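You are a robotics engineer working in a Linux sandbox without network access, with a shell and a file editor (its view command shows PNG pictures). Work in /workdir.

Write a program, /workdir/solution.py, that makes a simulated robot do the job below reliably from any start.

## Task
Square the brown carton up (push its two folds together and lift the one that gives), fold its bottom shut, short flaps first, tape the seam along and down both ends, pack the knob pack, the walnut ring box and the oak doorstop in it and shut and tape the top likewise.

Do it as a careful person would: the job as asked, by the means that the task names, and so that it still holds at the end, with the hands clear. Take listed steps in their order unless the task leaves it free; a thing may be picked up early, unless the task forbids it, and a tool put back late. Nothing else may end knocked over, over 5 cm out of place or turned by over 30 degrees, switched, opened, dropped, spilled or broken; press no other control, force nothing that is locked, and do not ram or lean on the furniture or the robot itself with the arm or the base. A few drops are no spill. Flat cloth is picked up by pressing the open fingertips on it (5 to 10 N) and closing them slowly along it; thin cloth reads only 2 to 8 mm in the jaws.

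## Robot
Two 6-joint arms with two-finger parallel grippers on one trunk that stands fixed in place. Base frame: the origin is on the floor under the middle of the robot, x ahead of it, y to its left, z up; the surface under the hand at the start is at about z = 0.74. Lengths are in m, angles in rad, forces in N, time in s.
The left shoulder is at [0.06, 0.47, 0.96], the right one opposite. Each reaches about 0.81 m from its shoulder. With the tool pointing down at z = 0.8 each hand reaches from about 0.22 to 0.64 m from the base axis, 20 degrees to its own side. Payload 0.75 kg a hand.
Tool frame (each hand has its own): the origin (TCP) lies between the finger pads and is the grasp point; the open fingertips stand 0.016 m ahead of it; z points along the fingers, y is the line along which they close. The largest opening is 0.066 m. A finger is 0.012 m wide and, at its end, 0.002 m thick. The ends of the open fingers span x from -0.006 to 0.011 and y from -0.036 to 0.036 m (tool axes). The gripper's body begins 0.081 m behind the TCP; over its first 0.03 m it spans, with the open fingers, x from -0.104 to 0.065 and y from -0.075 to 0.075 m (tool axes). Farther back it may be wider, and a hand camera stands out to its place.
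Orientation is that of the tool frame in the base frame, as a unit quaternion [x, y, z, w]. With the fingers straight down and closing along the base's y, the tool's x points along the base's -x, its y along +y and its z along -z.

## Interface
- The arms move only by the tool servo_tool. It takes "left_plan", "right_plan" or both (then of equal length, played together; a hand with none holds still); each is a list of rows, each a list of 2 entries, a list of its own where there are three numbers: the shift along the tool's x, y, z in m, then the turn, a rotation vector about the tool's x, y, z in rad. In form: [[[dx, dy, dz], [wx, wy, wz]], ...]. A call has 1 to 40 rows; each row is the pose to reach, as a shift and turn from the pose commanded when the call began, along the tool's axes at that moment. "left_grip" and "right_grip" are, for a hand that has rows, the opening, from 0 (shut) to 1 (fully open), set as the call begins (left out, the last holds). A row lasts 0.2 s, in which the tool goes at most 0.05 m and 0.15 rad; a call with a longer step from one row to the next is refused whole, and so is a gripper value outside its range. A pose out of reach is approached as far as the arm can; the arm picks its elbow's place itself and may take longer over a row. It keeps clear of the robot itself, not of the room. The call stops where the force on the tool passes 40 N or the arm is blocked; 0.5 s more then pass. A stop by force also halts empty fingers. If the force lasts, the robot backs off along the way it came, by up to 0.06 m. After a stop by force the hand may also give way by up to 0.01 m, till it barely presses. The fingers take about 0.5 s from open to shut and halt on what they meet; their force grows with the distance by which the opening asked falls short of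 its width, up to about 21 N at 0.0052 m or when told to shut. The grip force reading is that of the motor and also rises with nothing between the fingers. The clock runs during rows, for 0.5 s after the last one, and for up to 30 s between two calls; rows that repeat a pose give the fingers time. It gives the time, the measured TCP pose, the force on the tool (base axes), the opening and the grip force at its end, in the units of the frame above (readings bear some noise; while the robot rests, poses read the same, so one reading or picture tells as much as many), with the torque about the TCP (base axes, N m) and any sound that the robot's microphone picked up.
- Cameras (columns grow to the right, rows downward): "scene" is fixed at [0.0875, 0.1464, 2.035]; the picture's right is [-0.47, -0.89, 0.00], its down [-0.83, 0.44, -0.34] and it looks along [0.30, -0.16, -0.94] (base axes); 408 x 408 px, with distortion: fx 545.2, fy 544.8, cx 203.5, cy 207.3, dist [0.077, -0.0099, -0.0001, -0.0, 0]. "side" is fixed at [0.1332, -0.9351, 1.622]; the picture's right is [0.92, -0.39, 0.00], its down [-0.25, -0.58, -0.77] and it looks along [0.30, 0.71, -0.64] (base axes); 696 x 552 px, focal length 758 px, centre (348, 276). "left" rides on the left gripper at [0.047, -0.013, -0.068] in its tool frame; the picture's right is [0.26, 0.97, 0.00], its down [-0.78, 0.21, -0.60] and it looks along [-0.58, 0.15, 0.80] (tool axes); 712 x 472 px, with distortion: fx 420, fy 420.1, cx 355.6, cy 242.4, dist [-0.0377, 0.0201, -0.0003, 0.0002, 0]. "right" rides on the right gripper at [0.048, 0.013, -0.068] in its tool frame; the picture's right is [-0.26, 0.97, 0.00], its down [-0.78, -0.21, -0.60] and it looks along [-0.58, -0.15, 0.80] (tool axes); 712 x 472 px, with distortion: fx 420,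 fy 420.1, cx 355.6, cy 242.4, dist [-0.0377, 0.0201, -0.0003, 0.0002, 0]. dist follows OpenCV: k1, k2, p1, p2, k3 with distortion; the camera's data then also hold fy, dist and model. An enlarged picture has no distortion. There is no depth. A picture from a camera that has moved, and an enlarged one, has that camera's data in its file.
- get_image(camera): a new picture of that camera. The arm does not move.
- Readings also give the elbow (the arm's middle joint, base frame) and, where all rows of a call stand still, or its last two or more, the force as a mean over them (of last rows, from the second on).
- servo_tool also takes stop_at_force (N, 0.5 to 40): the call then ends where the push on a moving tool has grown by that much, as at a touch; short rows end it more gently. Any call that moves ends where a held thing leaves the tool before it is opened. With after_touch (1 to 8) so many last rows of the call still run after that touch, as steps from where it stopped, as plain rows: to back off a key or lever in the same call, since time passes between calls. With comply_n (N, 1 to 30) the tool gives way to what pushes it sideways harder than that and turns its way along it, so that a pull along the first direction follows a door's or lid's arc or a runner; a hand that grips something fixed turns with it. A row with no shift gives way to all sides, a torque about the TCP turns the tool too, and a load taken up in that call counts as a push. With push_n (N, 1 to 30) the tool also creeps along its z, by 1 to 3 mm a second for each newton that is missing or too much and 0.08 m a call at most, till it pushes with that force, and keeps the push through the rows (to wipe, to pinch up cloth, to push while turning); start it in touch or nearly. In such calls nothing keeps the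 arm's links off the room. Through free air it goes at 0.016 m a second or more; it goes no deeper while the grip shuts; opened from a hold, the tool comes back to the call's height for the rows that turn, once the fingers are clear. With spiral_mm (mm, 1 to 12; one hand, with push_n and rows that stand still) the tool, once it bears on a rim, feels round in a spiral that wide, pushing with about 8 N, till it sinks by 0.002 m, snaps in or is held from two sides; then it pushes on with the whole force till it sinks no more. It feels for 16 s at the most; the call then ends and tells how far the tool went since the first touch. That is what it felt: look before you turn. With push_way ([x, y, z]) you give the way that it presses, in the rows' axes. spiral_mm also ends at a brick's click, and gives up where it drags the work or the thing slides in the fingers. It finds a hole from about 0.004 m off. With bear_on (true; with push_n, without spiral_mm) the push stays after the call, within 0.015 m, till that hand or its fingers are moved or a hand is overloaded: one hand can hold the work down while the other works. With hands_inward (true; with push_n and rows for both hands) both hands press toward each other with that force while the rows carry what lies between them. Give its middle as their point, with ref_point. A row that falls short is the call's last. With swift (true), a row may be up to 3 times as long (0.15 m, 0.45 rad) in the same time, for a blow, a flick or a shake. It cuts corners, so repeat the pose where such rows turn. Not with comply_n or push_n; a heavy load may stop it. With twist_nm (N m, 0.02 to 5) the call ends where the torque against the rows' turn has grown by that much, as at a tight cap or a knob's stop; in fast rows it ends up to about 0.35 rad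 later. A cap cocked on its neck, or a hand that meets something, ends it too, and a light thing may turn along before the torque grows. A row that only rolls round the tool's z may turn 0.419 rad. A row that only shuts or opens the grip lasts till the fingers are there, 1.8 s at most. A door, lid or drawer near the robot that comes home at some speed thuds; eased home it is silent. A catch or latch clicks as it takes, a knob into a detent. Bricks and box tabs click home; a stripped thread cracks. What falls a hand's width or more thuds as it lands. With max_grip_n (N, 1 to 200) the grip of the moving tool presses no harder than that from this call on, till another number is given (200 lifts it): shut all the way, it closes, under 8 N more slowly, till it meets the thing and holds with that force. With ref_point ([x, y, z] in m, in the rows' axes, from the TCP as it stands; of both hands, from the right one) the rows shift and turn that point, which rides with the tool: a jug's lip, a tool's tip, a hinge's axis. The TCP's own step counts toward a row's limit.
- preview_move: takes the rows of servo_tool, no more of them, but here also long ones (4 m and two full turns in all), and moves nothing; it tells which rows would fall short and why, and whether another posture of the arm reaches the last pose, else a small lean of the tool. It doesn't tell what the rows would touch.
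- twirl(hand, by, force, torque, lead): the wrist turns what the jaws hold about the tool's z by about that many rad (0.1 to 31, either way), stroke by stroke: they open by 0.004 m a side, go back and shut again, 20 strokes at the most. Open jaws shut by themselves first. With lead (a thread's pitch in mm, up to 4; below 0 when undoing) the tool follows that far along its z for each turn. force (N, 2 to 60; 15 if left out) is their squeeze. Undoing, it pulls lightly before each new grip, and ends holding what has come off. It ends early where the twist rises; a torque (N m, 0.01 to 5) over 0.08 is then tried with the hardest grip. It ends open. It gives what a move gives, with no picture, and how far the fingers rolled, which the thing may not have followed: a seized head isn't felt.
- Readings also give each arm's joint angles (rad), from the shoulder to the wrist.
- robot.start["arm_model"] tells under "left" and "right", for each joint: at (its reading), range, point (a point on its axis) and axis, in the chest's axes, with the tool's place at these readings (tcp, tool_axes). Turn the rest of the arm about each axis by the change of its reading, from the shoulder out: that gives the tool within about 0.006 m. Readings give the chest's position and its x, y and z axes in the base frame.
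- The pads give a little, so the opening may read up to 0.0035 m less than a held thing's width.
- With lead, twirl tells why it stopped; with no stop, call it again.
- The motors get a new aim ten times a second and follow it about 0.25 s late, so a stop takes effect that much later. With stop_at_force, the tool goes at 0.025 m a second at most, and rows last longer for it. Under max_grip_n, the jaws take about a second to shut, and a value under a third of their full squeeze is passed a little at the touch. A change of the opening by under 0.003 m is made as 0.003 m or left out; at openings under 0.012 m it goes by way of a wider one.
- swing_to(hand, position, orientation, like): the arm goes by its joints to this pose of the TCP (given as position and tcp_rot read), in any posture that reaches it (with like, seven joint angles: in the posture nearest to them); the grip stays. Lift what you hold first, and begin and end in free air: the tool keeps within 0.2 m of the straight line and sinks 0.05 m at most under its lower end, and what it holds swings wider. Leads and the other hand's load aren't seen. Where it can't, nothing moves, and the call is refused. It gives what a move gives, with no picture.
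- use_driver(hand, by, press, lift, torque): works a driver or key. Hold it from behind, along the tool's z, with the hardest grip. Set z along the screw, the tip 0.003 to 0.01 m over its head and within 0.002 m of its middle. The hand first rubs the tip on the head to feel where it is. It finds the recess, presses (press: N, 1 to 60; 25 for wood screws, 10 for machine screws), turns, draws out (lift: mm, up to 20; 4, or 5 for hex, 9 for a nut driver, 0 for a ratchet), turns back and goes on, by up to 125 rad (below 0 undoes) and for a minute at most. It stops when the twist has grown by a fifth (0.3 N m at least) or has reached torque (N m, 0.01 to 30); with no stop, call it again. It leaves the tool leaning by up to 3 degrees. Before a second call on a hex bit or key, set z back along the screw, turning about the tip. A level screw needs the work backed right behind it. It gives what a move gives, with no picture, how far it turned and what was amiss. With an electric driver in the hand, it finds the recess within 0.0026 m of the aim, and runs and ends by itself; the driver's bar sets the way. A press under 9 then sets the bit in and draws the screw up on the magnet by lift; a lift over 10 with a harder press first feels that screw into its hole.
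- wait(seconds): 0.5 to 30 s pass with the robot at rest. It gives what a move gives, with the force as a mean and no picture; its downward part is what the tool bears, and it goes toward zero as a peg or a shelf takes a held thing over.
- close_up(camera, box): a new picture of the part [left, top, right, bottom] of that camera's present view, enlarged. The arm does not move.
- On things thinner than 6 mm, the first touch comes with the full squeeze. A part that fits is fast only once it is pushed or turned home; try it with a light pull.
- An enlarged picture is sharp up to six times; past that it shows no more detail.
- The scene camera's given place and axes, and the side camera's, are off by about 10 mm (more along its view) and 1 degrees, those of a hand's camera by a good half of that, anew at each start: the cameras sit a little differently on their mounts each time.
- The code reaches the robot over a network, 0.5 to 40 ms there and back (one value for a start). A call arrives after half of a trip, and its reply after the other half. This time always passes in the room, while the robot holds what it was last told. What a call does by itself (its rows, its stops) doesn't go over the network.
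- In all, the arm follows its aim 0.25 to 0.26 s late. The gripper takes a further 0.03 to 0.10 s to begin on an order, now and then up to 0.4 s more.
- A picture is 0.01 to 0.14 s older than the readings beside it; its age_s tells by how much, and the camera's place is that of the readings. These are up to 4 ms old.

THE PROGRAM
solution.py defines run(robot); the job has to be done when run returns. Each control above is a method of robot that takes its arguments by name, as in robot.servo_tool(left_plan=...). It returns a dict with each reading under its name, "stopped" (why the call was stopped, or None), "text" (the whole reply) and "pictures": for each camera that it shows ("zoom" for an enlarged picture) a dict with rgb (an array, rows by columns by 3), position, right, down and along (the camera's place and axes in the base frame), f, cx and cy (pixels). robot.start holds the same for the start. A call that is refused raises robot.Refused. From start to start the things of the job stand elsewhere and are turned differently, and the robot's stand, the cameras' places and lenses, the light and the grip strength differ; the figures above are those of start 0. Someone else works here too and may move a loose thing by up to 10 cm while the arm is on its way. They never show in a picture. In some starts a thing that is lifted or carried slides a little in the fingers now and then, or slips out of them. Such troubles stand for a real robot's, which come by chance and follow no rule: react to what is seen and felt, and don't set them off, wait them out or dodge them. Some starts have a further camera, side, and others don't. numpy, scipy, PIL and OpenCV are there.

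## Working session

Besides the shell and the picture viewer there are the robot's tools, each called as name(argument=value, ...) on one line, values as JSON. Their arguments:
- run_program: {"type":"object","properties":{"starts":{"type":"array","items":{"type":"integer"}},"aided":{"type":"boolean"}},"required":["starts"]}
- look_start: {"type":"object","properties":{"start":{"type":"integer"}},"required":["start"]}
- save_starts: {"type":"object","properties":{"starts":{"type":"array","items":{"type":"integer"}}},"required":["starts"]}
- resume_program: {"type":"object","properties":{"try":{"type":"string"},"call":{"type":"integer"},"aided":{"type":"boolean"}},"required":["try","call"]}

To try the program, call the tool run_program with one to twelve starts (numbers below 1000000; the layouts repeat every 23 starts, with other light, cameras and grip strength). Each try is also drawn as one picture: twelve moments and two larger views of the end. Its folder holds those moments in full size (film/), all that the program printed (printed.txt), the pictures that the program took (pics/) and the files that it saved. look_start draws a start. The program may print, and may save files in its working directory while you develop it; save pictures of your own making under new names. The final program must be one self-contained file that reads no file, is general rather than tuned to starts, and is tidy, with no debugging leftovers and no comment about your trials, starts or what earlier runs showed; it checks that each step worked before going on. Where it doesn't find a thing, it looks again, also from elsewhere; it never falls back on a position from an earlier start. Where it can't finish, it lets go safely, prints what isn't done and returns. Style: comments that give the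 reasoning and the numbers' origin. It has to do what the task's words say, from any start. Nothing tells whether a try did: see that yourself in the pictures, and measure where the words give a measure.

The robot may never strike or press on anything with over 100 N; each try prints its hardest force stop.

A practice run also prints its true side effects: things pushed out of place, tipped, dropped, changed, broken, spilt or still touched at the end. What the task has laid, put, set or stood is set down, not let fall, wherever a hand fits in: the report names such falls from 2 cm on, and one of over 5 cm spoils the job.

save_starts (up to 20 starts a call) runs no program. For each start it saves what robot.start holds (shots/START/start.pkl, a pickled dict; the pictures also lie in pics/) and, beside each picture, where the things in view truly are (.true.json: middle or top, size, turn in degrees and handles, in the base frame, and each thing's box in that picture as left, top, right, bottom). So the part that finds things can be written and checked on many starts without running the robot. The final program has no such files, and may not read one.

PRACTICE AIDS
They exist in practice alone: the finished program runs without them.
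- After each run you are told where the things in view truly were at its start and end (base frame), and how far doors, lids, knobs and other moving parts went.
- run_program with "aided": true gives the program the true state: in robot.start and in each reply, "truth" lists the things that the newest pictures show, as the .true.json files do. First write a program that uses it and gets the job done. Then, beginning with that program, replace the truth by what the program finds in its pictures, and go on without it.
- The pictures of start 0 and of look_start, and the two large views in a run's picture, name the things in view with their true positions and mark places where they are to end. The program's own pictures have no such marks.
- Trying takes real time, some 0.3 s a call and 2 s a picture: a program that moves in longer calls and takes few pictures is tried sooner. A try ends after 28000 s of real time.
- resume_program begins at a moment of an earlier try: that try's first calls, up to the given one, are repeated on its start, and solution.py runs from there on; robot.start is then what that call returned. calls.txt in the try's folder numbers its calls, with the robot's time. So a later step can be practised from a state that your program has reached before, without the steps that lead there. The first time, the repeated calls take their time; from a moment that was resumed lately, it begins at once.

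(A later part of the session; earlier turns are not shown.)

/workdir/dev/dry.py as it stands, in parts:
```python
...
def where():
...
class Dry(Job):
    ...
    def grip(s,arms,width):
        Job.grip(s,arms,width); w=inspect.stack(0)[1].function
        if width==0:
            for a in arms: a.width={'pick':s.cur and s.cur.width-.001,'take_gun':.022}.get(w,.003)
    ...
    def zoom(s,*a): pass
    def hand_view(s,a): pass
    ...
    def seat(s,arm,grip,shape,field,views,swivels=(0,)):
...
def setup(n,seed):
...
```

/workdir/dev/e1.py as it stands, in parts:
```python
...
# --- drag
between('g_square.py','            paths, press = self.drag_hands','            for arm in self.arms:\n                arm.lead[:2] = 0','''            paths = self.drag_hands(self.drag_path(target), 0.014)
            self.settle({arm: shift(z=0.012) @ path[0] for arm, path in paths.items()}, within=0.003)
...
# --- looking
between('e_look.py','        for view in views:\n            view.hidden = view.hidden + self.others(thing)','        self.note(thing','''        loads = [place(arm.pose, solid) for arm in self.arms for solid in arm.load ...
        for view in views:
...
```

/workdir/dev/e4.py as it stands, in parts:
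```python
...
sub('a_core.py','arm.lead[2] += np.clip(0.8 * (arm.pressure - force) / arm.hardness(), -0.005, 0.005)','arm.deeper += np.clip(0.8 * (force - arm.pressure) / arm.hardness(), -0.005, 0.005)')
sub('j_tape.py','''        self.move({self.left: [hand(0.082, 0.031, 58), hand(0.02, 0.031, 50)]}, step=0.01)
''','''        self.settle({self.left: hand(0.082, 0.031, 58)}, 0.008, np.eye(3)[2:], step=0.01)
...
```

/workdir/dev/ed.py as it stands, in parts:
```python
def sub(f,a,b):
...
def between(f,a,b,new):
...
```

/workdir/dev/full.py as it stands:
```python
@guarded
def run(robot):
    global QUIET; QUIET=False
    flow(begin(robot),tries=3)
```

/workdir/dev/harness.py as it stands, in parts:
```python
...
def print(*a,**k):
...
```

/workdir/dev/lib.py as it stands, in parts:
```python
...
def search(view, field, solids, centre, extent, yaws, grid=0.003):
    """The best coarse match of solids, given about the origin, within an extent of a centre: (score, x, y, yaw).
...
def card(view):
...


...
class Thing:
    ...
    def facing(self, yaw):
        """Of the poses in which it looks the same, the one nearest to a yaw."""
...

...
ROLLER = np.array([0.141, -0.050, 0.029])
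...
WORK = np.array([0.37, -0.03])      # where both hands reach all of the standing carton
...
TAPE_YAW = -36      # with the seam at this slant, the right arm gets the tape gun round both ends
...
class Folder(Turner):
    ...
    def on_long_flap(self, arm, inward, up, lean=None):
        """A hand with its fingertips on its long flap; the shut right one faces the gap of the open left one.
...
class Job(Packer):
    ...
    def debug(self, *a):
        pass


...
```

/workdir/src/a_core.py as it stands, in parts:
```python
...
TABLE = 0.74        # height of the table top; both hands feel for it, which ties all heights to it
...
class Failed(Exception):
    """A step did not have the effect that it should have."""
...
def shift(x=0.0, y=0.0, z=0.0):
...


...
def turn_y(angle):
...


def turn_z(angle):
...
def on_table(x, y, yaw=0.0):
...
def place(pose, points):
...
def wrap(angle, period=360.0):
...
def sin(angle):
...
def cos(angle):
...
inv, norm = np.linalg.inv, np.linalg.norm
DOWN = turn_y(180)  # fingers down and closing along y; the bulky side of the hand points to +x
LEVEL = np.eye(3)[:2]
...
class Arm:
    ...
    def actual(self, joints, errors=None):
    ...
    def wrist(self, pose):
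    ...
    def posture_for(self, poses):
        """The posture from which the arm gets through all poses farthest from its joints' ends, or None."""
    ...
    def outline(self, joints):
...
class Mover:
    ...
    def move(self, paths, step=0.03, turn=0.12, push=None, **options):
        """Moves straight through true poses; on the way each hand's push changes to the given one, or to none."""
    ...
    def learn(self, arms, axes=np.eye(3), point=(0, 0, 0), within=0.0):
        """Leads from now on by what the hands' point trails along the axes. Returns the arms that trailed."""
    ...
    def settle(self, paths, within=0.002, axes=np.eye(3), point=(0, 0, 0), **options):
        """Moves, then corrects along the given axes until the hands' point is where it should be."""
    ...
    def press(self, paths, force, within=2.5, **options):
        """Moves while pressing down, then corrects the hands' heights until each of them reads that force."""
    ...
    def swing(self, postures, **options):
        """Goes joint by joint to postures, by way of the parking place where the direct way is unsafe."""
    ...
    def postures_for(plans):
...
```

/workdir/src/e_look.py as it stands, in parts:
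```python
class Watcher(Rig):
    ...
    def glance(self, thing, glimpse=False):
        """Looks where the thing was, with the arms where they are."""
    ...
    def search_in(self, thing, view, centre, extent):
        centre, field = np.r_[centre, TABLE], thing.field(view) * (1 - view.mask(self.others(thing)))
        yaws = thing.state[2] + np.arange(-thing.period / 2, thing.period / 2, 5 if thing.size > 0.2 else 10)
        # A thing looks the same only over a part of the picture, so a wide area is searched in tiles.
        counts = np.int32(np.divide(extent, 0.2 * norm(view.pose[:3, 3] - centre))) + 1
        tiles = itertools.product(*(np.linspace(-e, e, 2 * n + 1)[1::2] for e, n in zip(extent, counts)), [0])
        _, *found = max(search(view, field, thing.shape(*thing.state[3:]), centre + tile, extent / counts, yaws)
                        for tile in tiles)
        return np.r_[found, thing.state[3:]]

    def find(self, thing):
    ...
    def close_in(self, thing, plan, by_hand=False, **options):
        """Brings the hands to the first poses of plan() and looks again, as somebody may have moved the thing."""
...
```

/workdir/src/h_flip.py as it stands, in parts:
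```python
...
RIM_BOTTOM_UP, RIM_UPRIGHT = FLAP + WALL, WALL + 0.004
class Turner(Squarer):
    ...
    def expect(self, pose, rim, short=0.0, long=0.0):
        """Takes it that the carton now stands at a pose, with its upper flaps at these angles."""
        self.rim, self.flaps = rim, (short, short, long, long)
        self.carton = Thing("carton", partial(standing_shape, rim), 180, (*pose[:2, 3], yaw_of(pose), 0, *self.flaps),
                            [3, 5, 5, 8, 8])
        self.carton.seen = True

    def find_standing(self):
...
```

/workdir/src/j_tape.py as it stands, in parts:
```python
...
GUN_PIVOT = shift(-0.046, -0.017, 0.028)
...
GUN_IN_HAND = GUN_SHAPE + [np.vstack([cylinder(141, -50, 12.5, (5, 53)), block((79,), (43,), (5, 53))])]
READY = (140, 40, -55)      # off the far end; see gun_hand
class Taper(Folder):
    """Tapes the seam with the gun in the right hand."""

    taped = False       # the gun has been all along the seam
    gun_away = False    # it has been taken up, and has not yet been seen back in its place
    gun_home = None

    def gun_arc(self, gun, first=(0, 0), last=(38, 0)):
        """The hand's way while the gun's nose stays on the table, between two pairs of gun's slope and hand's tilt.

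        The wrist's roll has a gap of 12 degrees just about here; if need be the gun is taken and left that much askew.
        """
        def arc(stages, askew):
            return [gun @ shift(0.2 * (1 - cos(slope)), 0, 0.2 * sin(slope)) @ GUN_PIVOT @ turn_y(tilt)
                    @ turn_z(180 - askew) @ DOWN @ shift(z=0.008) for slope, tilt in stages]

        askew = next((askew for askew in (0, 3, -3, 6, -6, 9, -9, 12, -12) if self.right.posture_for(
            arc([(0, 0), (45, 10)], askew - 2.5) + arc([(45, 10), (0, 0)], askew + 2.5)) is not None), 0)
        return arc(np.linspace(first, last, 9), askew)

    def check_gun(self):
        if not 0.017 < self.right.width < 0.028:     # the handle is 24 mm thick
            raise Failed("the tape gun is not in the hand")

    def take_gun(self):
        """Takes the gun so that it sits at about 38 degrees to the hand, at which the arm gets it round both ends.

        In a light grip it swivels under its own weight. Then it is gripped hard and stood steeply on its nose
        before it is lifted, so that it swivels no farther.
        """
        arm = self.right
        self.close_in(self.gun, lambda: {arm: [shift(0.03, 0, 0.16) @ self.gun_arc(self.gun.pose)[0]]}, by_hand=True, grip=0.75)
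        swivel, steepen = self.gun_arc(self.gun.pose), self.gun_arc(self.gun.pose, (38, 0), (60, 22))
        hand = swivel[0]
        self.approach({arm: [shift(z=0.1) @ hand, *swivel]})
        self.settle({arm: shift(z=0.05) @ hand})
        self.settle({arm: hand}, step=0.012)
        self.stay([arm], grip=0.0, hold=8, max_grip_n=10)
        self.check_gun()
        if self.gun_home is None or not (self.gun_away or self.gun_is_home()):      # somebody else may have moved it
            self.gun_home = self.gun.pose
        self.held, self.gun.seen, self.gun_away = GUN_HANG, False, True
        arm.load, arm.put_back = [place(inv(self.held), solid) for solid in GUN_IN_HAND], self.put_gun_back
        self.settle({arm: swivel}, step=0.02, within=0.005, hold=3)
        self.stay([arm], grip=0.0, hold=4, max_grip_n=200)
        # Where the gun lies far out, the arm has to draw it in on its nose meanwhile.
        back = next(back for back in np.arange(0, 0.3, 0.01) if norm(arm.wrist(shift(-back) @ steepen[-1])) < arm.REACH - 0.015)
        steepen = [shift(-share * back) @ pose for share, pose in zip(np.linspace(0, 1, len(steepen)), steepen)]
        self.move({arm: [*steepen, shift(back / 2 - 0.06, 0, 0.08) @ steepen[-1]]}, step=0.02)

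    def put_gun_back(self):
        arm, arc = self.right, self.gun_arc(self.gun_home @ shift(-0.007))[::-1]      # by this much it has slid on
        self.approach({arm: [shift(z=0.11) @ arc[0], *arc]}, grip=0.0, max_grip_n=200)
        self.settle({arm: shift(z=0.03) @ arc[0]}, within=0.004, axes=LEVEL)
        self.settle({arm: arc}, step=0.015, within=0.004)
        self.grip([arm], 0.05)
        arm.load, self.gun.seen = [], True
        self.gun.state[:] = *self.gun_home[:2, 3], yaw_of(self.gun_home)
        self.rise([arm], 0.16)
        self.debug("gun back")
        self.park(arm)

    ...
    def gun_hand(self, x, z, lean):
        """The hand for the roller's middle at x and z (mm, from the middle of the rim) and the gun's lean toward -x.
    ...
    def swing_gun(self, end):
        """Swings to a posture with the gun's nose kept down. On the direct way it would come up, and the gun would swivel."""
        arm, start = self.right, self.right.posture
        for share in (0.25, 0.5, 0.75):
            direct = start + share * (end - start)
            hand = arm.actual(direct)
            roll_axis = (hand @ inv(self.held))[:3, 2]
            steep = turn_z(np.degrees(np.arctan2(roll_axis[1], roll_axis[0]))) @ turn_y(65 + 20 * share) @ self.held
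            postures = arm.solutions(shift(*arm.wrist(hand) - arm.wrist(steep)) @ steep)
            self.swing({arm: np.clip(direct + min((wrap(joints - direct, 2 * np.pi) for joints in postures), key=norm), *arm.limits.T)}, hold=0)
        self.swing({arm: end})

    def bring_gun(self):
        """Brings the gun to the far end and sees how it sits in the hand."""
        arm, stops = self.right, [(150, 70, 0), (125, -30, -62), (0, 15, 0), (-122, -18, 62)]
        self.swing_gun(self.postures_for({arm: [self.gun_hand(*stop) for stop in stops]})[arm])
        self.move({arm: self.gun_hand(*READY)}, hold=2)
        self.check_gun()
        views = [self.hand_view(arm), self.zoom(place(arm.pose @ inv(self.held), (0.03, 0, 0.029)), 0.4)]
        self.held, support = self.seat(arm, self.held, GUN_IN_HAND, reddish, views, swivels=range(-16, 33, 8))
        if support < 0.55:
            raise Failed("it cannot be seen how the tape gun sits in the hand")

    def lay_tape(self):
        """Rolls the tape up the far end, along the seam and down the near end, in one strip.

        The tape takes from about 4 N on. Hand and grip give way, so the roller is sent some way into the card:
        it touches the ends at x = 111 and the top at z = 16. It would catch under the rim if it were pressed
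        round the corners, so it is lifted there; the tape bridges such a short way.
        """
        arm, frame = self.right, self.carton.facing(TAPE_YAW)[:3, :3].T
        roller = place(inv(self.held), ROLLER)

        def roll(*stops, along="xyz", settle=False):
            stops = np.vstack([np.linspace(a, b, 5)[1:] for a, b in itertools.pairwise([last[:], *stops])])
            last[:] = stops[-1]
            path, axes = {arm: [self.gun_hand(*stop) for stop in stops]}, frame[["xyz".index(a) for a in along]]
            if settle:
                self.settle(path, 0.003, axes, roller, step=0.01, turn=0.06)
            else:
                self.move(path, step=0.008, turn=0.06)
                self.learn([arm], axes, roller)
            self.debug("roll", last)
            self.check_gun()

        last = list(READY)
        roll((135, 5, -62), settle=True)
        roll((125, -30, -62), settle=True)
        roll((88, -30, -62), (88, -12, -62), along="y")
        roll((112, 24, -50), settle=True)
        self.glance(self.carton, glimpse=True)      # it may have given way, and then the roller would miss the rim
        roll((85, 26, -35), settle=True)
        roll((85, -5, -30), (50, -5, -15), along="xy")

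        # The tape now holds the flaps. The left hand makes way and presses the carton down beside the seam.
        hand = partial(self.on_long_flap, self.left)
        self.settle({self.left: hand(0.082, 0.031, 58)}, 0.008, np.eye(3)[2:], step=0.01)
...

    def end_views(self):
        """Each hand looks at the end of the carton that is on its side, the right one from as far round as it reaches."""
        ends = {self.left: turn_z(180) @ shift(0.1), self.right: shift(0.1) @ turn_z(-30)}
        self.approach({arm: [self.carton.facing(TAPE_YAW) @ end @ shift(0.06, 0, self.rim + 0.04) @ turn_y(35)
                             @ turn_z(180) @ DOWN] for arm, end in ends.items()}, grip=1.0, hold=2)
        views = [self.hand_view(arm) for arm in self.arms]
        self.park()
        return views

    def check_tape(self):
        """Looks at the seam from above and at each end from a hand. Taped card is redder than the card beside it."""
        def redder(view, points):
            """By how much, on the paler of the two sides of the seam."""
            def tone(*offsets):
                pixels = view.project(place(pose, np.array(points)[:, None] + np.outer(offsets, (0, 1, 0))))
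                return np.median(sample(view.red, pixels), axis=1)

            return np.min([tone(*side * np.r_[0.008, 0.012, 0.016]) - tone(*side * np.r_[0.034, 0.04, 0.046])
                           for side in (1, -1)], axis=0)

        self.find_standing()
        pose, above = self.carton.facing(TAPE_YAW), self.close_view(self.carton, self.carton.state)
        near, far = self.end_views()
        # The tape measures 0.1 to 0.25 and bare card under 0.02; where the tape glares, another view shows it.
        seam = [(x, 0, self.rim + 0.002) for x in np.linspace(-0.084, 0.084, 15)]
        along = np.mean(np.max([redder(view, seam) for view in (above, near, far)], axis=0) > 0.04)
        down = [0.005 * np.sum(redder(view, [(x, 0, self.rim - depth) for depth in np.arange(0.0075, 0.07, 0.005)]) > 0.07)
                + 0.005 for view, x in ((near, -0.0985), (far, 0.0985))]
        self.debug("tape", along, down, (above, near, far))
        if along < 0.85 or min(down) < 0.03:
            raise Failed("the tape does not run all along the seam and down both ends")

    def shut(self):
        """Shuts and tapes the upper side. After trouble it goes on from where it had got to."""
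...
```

View /workdir/dev/m.png

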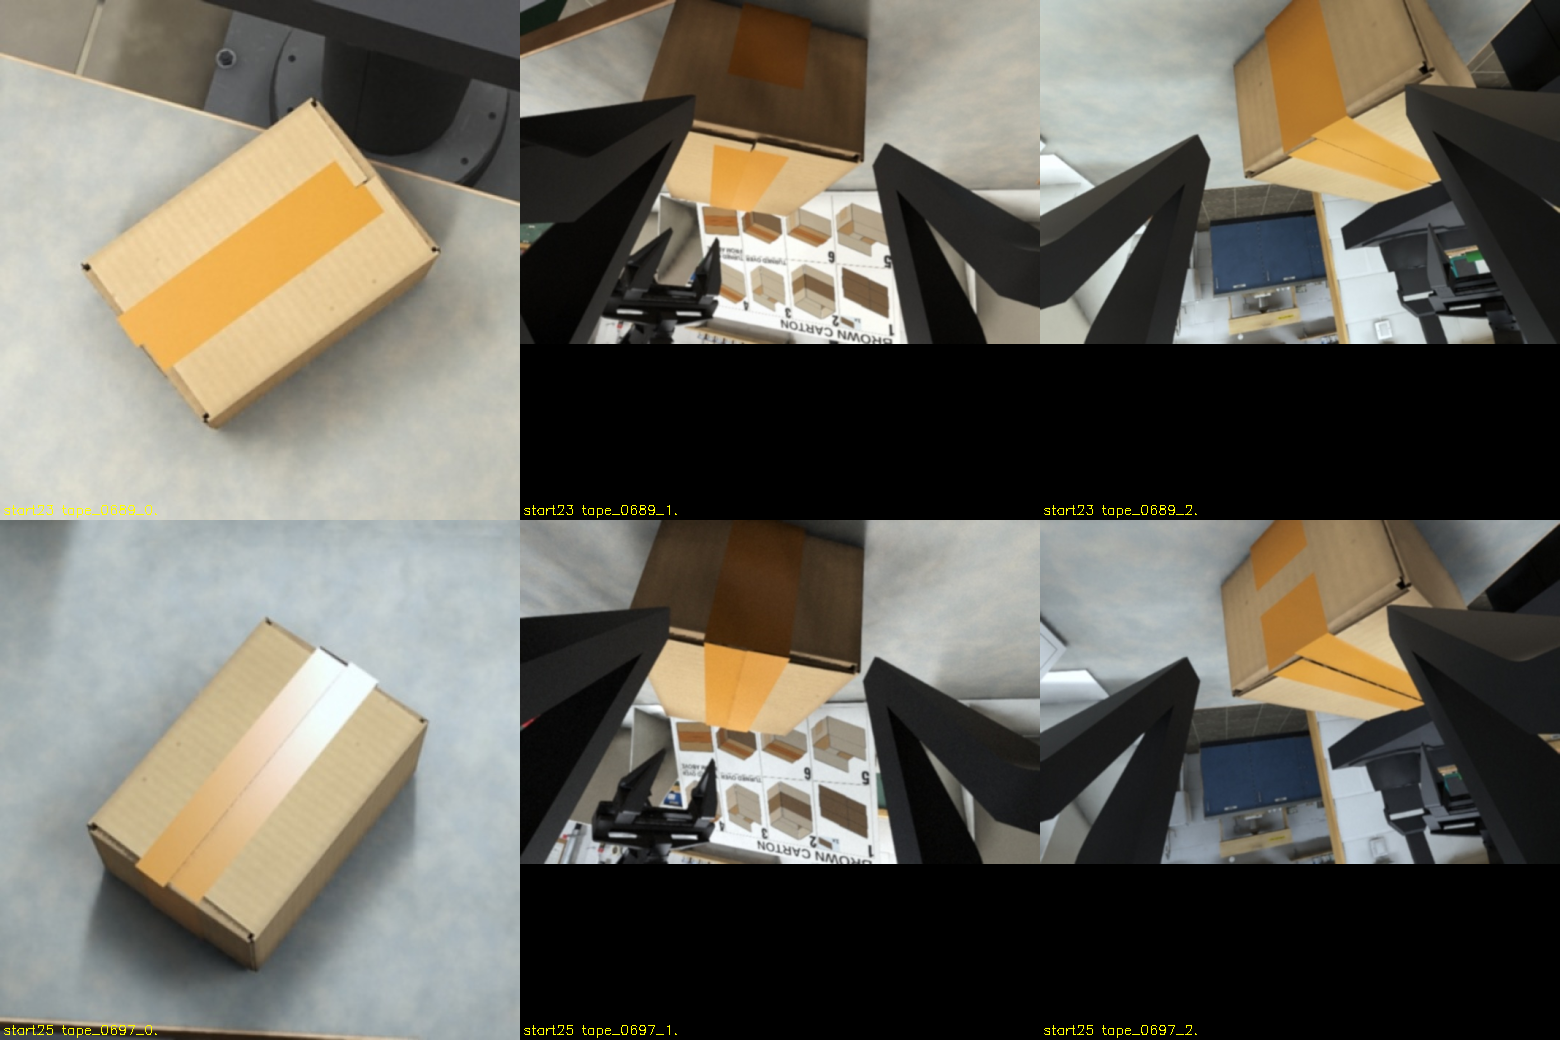

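```bash
cat > /tmp/e.py <<'EOF'
from ed import *
f='j_tape.py'
sub(f,'''    gun_home = None
''','''    gun_home = None
    misses = 0          # how often the tape has not taken everywhere
''')
between(f,'    def gun_arc(','    def check_gun(','''    def gun_ways(self, gun, hang=38):
        """The hand's ways while the gun's nose stays on the table: as the gun swivels up in the fingers until it hangs
        at an angle, and as the hand then stands it steeply on its nose and lifts it.

        The wrist's roll has a gap of 12 degrees just about here; if need be the gun is taken and left that much askew.
        """
        def arc(stages, askew):
            return [gun @ shift(0.2 * (1 - cos(slope)), 0, 0.2 * sin(slope)) @ GUN_PIVOT @ turn_y(tilt)
                    @ turn_z(180 - askew) @ DOWN @ shift(z=0.008) for slope, tilt in stages]

        arm = self.right
        askew = next((askew for askew in (0, 3, -3, 6, -6, 9, -9, 12, -12) if arm.posture_for(
            arc([(0, 0), (45, 10)], askew - 2.5) + arc([(45, 10), (0, 0)], askew + 2.5)) is not None), 0)
        swivel, steepen = (arc(np.linspace(*ends, 9), askew) for ends in itertools.pairwise([(0, 0), (hang, 0), (hang + 22, 22)]))
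        # Where the gun lies far out, the arm has to draw it in on its nose meanwhile.
        back = next(back for back in np.arange(0, 0.5, 0.01) if norm(arm.wrist(shift(-back) @ steepen[-1])) < arm.REACH - 0.015)
        steepen = [shift(-share * back) @ pose for share, pose in zip(np.linspace(0, 1, len(steepen)), steepen)]
        return swivel, steepen + [shift(back / 2 - 0.06, 0, 0.08) @ steepen[-1]]

''')
sub(f,'''        self.close_in(self.gun, lambda: {arm: [shift(0.03, 0, 0.16) @ self.gun_arc(self.gun.pose)[0]]}, by_hand=True, grip=0.75)
        swivel, steepen = self.gun_arc(self.gun.pose), self.gun_arc(self.gun.pose, (38, 0), (60, 22))
''','''        self.close_in(self.gun, lambda: {arm: [shift(0.03, 0, 0.16) @ self.gun_ways(self.gun.pose)[0][0]]},
                      by_hand=True, grip=0.75)
        swivel, steepen = self.gun_ways(self.gun.pose)
''')
between(f,'''        # Where the gun lies far out, the arm has to draw it in on its nose meanwhile.
        back = next(back for back in np.arange(0, 0.3''','        self.grip([arm], 0.05)','''        self.move({arm: steepen}, step=0.02)

    def see_gun(self):
        """Sees how the gun sits in the hand, and returns whether that could be made out."""
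        arm = self.right
        self.check_gun()
        views = [self.hand_view(arm), self.zoom(place(arm.pose @ inv(self.held), (0.03, 0, 0.029)), 0.4)]
        self.held, support = self.seat(arm, self.held, GUN_IN_HAND, reddish, views, swivels=range(-16, 33, 8))
        return support > 0.55

    def put_gun_back(self):
        """Goes the way of taking it backward, as the gun would jam in the fingers if it were pushed down on its nose."""
        arm, home = self.right, self.gun_home @ shift(-0.007)       # by this much it has slid on
        swivel, steepen = self.gun_ways(home)
        self.swing_gun(self.postures_for({arm: [steepen[-1], *swivel[::-1]]})[arm])
        self.see_gun()
        swivel, steepen = self.gun_ways(home, hang=np.degrees(np.arccos(-self.held[2, 2])))
        self.learn([arm])
        self.settle({arm: [shift(z=0.012) @ pose for pose in steepen[::-1]]}, 0.004, LEVEL, step=0.02)
        self.settle({arm: swivel[::-1]}, step=0.015, within=0.004)
''')
sub(f,'''turn_y(65 + 20 * share) @ self.held''','''turn_y(72) @ self.held''')
sub(f,'''            self.swing({arm: np.clip(direct + min((wrap(joints - direct, 2 * np.pi) for joints in postures), key=norm), *arm.limits.T)}, hold=0)
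        self.swing({arm: end})
''','''            change = min((wrap(joints - direct, 2 * np.pi) for joints in postures), key=norm)
            self.swing({arm: np.clip(direct + change, *arm.limits.T)}, hold=0)
        self.swing({arm: end}, hold=2)
''')
between(f,'''        self.move({arm: self.gun_hand(*READY)}, hold=2)''','    def end_views','''        self.move({arm: self.gun_hand(*READY)}, hold=2)
        if not self.see_gun():
            raise Failed("it cannot be seen how the tape gun sits in the hand")

    def lay_tape(self):
        """Rolls the tape up the far end, along the seam and down the near end, in one strip.

        The roller touches the ends at x = 111 and the top at z = 16, and the tape takes from about 4 N on. Along the
        seam the arm gives way by 4.5 mm a newton and the gun twists in the grip, so the roller is sent well into the card.
        """
        left, arm, frame = self.left, self.right, self.carton.facing(TAPE_YAW)[:3, :3].T
        roller, harder = place(inv(self.held), ROLLER), 6 * min(self.misses, 2)

        def roll(*stops, along="xyz", settle=False):
            stops = np.vstack([np.linspace(a, b, 5)[1:] for a, b in itertools.pairwise([last[:], *stops])])
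            last[:] = stops[-1]
            path, axes = {arm: [self.gun_hand(*stop) for stop in stops]}, frame[["xyz".index(a) for a in along]]
            if settle:
                self.settle(path, 0.003, axes, roller, step=0.01, turn=0.06)
            else:
                self.move(path, step=0.008, turn=0.06)
                self.learn([arm], axes, roller)
            self.debug("roll", last)
            self.check_gun()

        def hold_down(inward, along):
            """The left hand steps to another place, so far inward of its crease, and presses the carton down there."""
            spot = shift(*along * frame[0]) @ self.on_long_flap(left, inward, 0.006, 50)
            self.settle({left: shift(z=0.025) @ left.goal}, 0.008, np.eye(3)[2:], step=0.01)
            self.move({left: shift(z=0.025) @ spot}, step=0.01)
            self.press({left: spot}, 20, step=0.008)

        last = list(READY)
        roll((135, 5, -62), settle=True)
        roll((125, -30, -62), settle=True)
        roll((80 - harder, -30, -62), (80 - harder, -18, -62), (90, -10, -62), along="y")
        # The roller would catch under the rim, so it is lifted round this corner; the tape bridges such a short way.
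        roll((112, 24, -50), settle=True)
        self.glance(self.carton, glimpse=True)      # it may have given way, and then the roller would miss the rim
        roll((85, 26, -35), settle=True)
        roll((85, -5, -30), (50, -5, -15), along="xy")
        hold_down(0.02, 0)      # the tape now holds the flaps, and the left hand makes way
        roll((-20, -5, 0), along="xy")
        roll((-78, -5, 25), along="xy")
        hold_down(0.055, 0.015)     # pressed beside the seam, the carton would tip and turn away from the roller
        # The more the gun leans, the less it twists. Lower down the hand would meet the robot's stand for that.
        lean = 76 if self.rim == RIM_BOTTOM_UP else 66
        roll((-92, -5, 33), (-122, -3, 48), along="y")
        roll((-122, -12, lean), settle=True)
        roll((-68 + harder, -12, lean), (-68 + harder, -38, lean), along="y")
        # The roll would meet the rim before the blade meets the card, but the tape parts as the gun is drawn away.
        roll((-135, -36, lean - 9), (-160, -20, 45), along="y")
        roll((-160, 70, 20), (-60, 110, 0), along="y")

''')
sub(f,'''        down = [0.005 * np.sum(redder(view, [(x, 0, self.rim - depth) for depth in np.arange(0.0075, 0.07, 0.005)]) > 0.07)
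                + 0.005 for view, x in ((near, -0.0985), (far, 0.0985))]
        self.debug("tape", along, down, (above, near, far))
        if along < 0.85 or min(down) < 0.03:
''','''        # Down the ends only what runs on from the rim counts, as the other side's tape comes up to meet it.
        ends = [redder(view, [(x, 0, self.rim - depth) for depth in np.arange(0.0125, 0.07, 0.005)]) > 0.07
                for view, x in ((near, -0.0985), (far, 0.0985))]
        down = [0.01 + 0.005 * np.cumprod(taped).sum() for taped in ends]
        self.debug("tape", along, down, (above, near, far))
        if along < 0.9 or min(down) < 0.033:
            self.misses += 1
''')
sub('g_square.py','''        self.carton.seen = True
''','''        self.carton.seen = self.carton.known = True
''')
sub('h_flip.py','''        self.carton.seen = True
''','''        self.carton.seen = self.carton.known = True
''')
sub('e_look.py','''        _, *found = max(search(view, field, thing.shape(*thing.state[3:]), centre + tile, extent / counts, yaws)
                        for tile in tiles)
        return np.r_[found, thing.state[3:]]
''','''        scan = partial(search, view, field, thing.shape(*thing.state[3:]), yaws=yaws)
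        _, x, y, _ = max(scan(centre + tile, extent / counts) for tile in tiles)
        _, *found = scan(np.array([x, y, TABLE]), (0.04, 0.04))     # as it looks just there
        return np.r_[found, thing.state[3:]]
''')
EOF
cd /workdir/dev; PYTHONPATH=. python3 /tmp/e.py; cd ..; dev/build.sh dev/full.py; cd dev
cat > t4.py <<'EOF'
from dry import *
pl=Dry.play
S=[]
def spy(s,postures,**k):
    w=where()
    if 'swing_gun' in w and s.right in postures and s.right.load:
        S.extend((np.degrees(np.arccos((s.right.actual(q)@inv(s.held))[2,2])),s.right.outline(q)[:,2].min(),s.right.outline(q)[:,0].max(),*q[3:]) for q in postures[s.right])
    pl(s,postures,**k)
Dry.play=spy
def one(n):
  for rim in (RIM_BOTTOM_UP,RIM_UPRIGHT):
    S.clear()
    g=setup(n,int(sys.argv[1])); g.items=[]; g.expect(on_table(*WORK-.008,TAPE_YAW),rim,85,65); g.moved=None; g.misses=n%3
    try: g.shut()
    except Failed as e: print(n,'FAIL',[f.name for f in traceback.extract_tb(e.__traceback__)][2:],e); continue
    A=np.array(S)
    print(n,len(A),'slope',A[:,0].min().round(),'low',A[:,1].min().round(3),'far',A[:,2].max().round(3),{k:round(v*1e3) for k,v in g.hits.items()},flush=True)
from multiprocessing import Pool
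Pool(2).map(one,range(23),1)
EOF
OMP_NUM_THREADS=1 python3 t4.py 1
```

```text
0 74 slope 57.0 low 0.834 far 0.633 {('stand', 'lay_tape>roll'): 28}
1 76 slope 62.0 low 0.825 far 0.634 {}
0 72 slope 57.0 low 0.834 far 0.634 {('stand', 'lay_tape>roll'): 36}
1 74 slope 62.0 low 0.825 far 0.635 {}
2 75 slope 56.0 low 0.833 far 0.632 {}
3 66 slope 62.0 low 0.829 far 0.59 {}
2 74 slope 56.0 low 0.833 far 0.634 {}
3 67 slope 62.0 low 0.829 far 0.59 {}
4 75 slope 62.0 low 0.831 far 0.634 {('stand', 'lay_tape>roll'): 30}
5 73 slope 62.0 low 0.826 far 0.618 {('stand', 'lay_tape>roll'): 30}
4 73 slope 62.0 low 0.831 far 0.635 {('stand', 'lay_tape>roll'): 53}
5 73 slope 62.0 low 0.826 far 0.618 {('stand', 'bring_gun'): 8, ('stand', 'lay_tape>roll'): 70}
6 68 slope 62.0 low 0.83 far 0.626 {('stand', 'bring_gun'): 20, ('stand', 'lay_tape>roll'): 45}
7 71 slope 58.0 low 0.833 far 0.634 {}
6 71 slope 62.0 low 0.83 far 0.626 {('stand', 'bring_gun'): 20, ('stand', 'lay_tape>roll'): 90}
7 74 slope 58.0 low 0.833 far 0.636 {}
8 74 slope 62.0 low 0.826 far 0.627 {('stand', 'bring_gun'): 20, ('stand', 'lay_tape>roll'): 47}
9 71 slope 62.0 low 0.824 far 0.653 {}
8 71 slope 62.0 low 0.826 far 0.626 {('stand', 'bring_gun'): 22, ('stand', 'lay_tape>roll'): 93}
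9 71 slope 62.0 low 0.824 far 0.656 {}
10 71 slope 60.0 low 0.833 far 0.638 {('stand', 'lay_tape>roll'): 31}
11 75 slope 62.0 low 0.827 far 0.635 {}
10 74 slope 60.0 low 0.833 far 0.64 {('stand', 'bring_gun'): 8, ('stand', 'lay_tape>roll'): 54}
11 74 slope 62.0 low 0.827 far 0.636 {}
12 71 slope 62.0 low 0.828 far 0.657 {}
13 91 slope 56.0 low 0.834 far 0.597 {('stand', 'take_gun'): 15, ('stand', 'bring_gun'): 7, ('stand', 'lay_tape>roll'): 33, ('stand', 'tidy_gun>put_gun_back'): 9, ('stand', 'tidy_gun>put_gun_back>grip'): 9}
12 72 slope 62.0 low 0.828 far 0.66 {}
13 65 slope 56.0 low 0.834 far 0.597 {('stand', 'take_gun'): 15, ('stand', 'bring_gun'): 8, ('stand', 'lay_tape>roll'): 66, ('stand', 'tidy_gun>put_gun_back'): 9, ('stand', 'tidy_gun>put_gun_back>grip'): 9}
14 72 slope 62.0 low 0.831 far 0.641 {}
15 74 slope 62.0 low 0.83 far 0.635 {}
14 75 slope 62.0 low 0.831 far 0.644 {}
15 73 slope 62.0 low 0.83 far 0.637 {}
16 68 slope 62.0 low 0.834 far 0.647 {}
17 74 slope 62.0 low 0.824 far 0.643 {('stand', 'lay_tape>roll'): 31}
16 71 slope 62.0 low 0.834 far 0.648 {}
17 74 slope 62.0 low 0.824 far 0.645 {('stand', 'bring_gun'): 3, ('stand', 'lay_tape>roll'): 60}
18 66 slope 62.0 low 0.831 far 0.59 {('stand', 'bring_gun'): 16, ('stand', 'lay_tape>roll'): 42}
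19 71 slope 61.0 low 0.833 far 0.633 {}
18 67 slope 62.0 low 0.831 far 0.59 {('stand', 'bring_gun'): 16, ('stand', 'lay_tape>roll'): 89}
19 74 slope 61.0 low 0.833 far 0.635 {}
20 72 slope 62.0 low 0.831 far 0.64 {}
21 70 slope 59.0 low 0.834 far 0.643 {}
20 72 slope 62.0 low 0.831 far 0.641 {}
21 71 slope 59.0 low 0.834 far 0.644 {}
22 72 slope 59.0 low 0.833 far 0.633 {}
22 74 slope 59.0 low 0.833 far 0.635 {}
```

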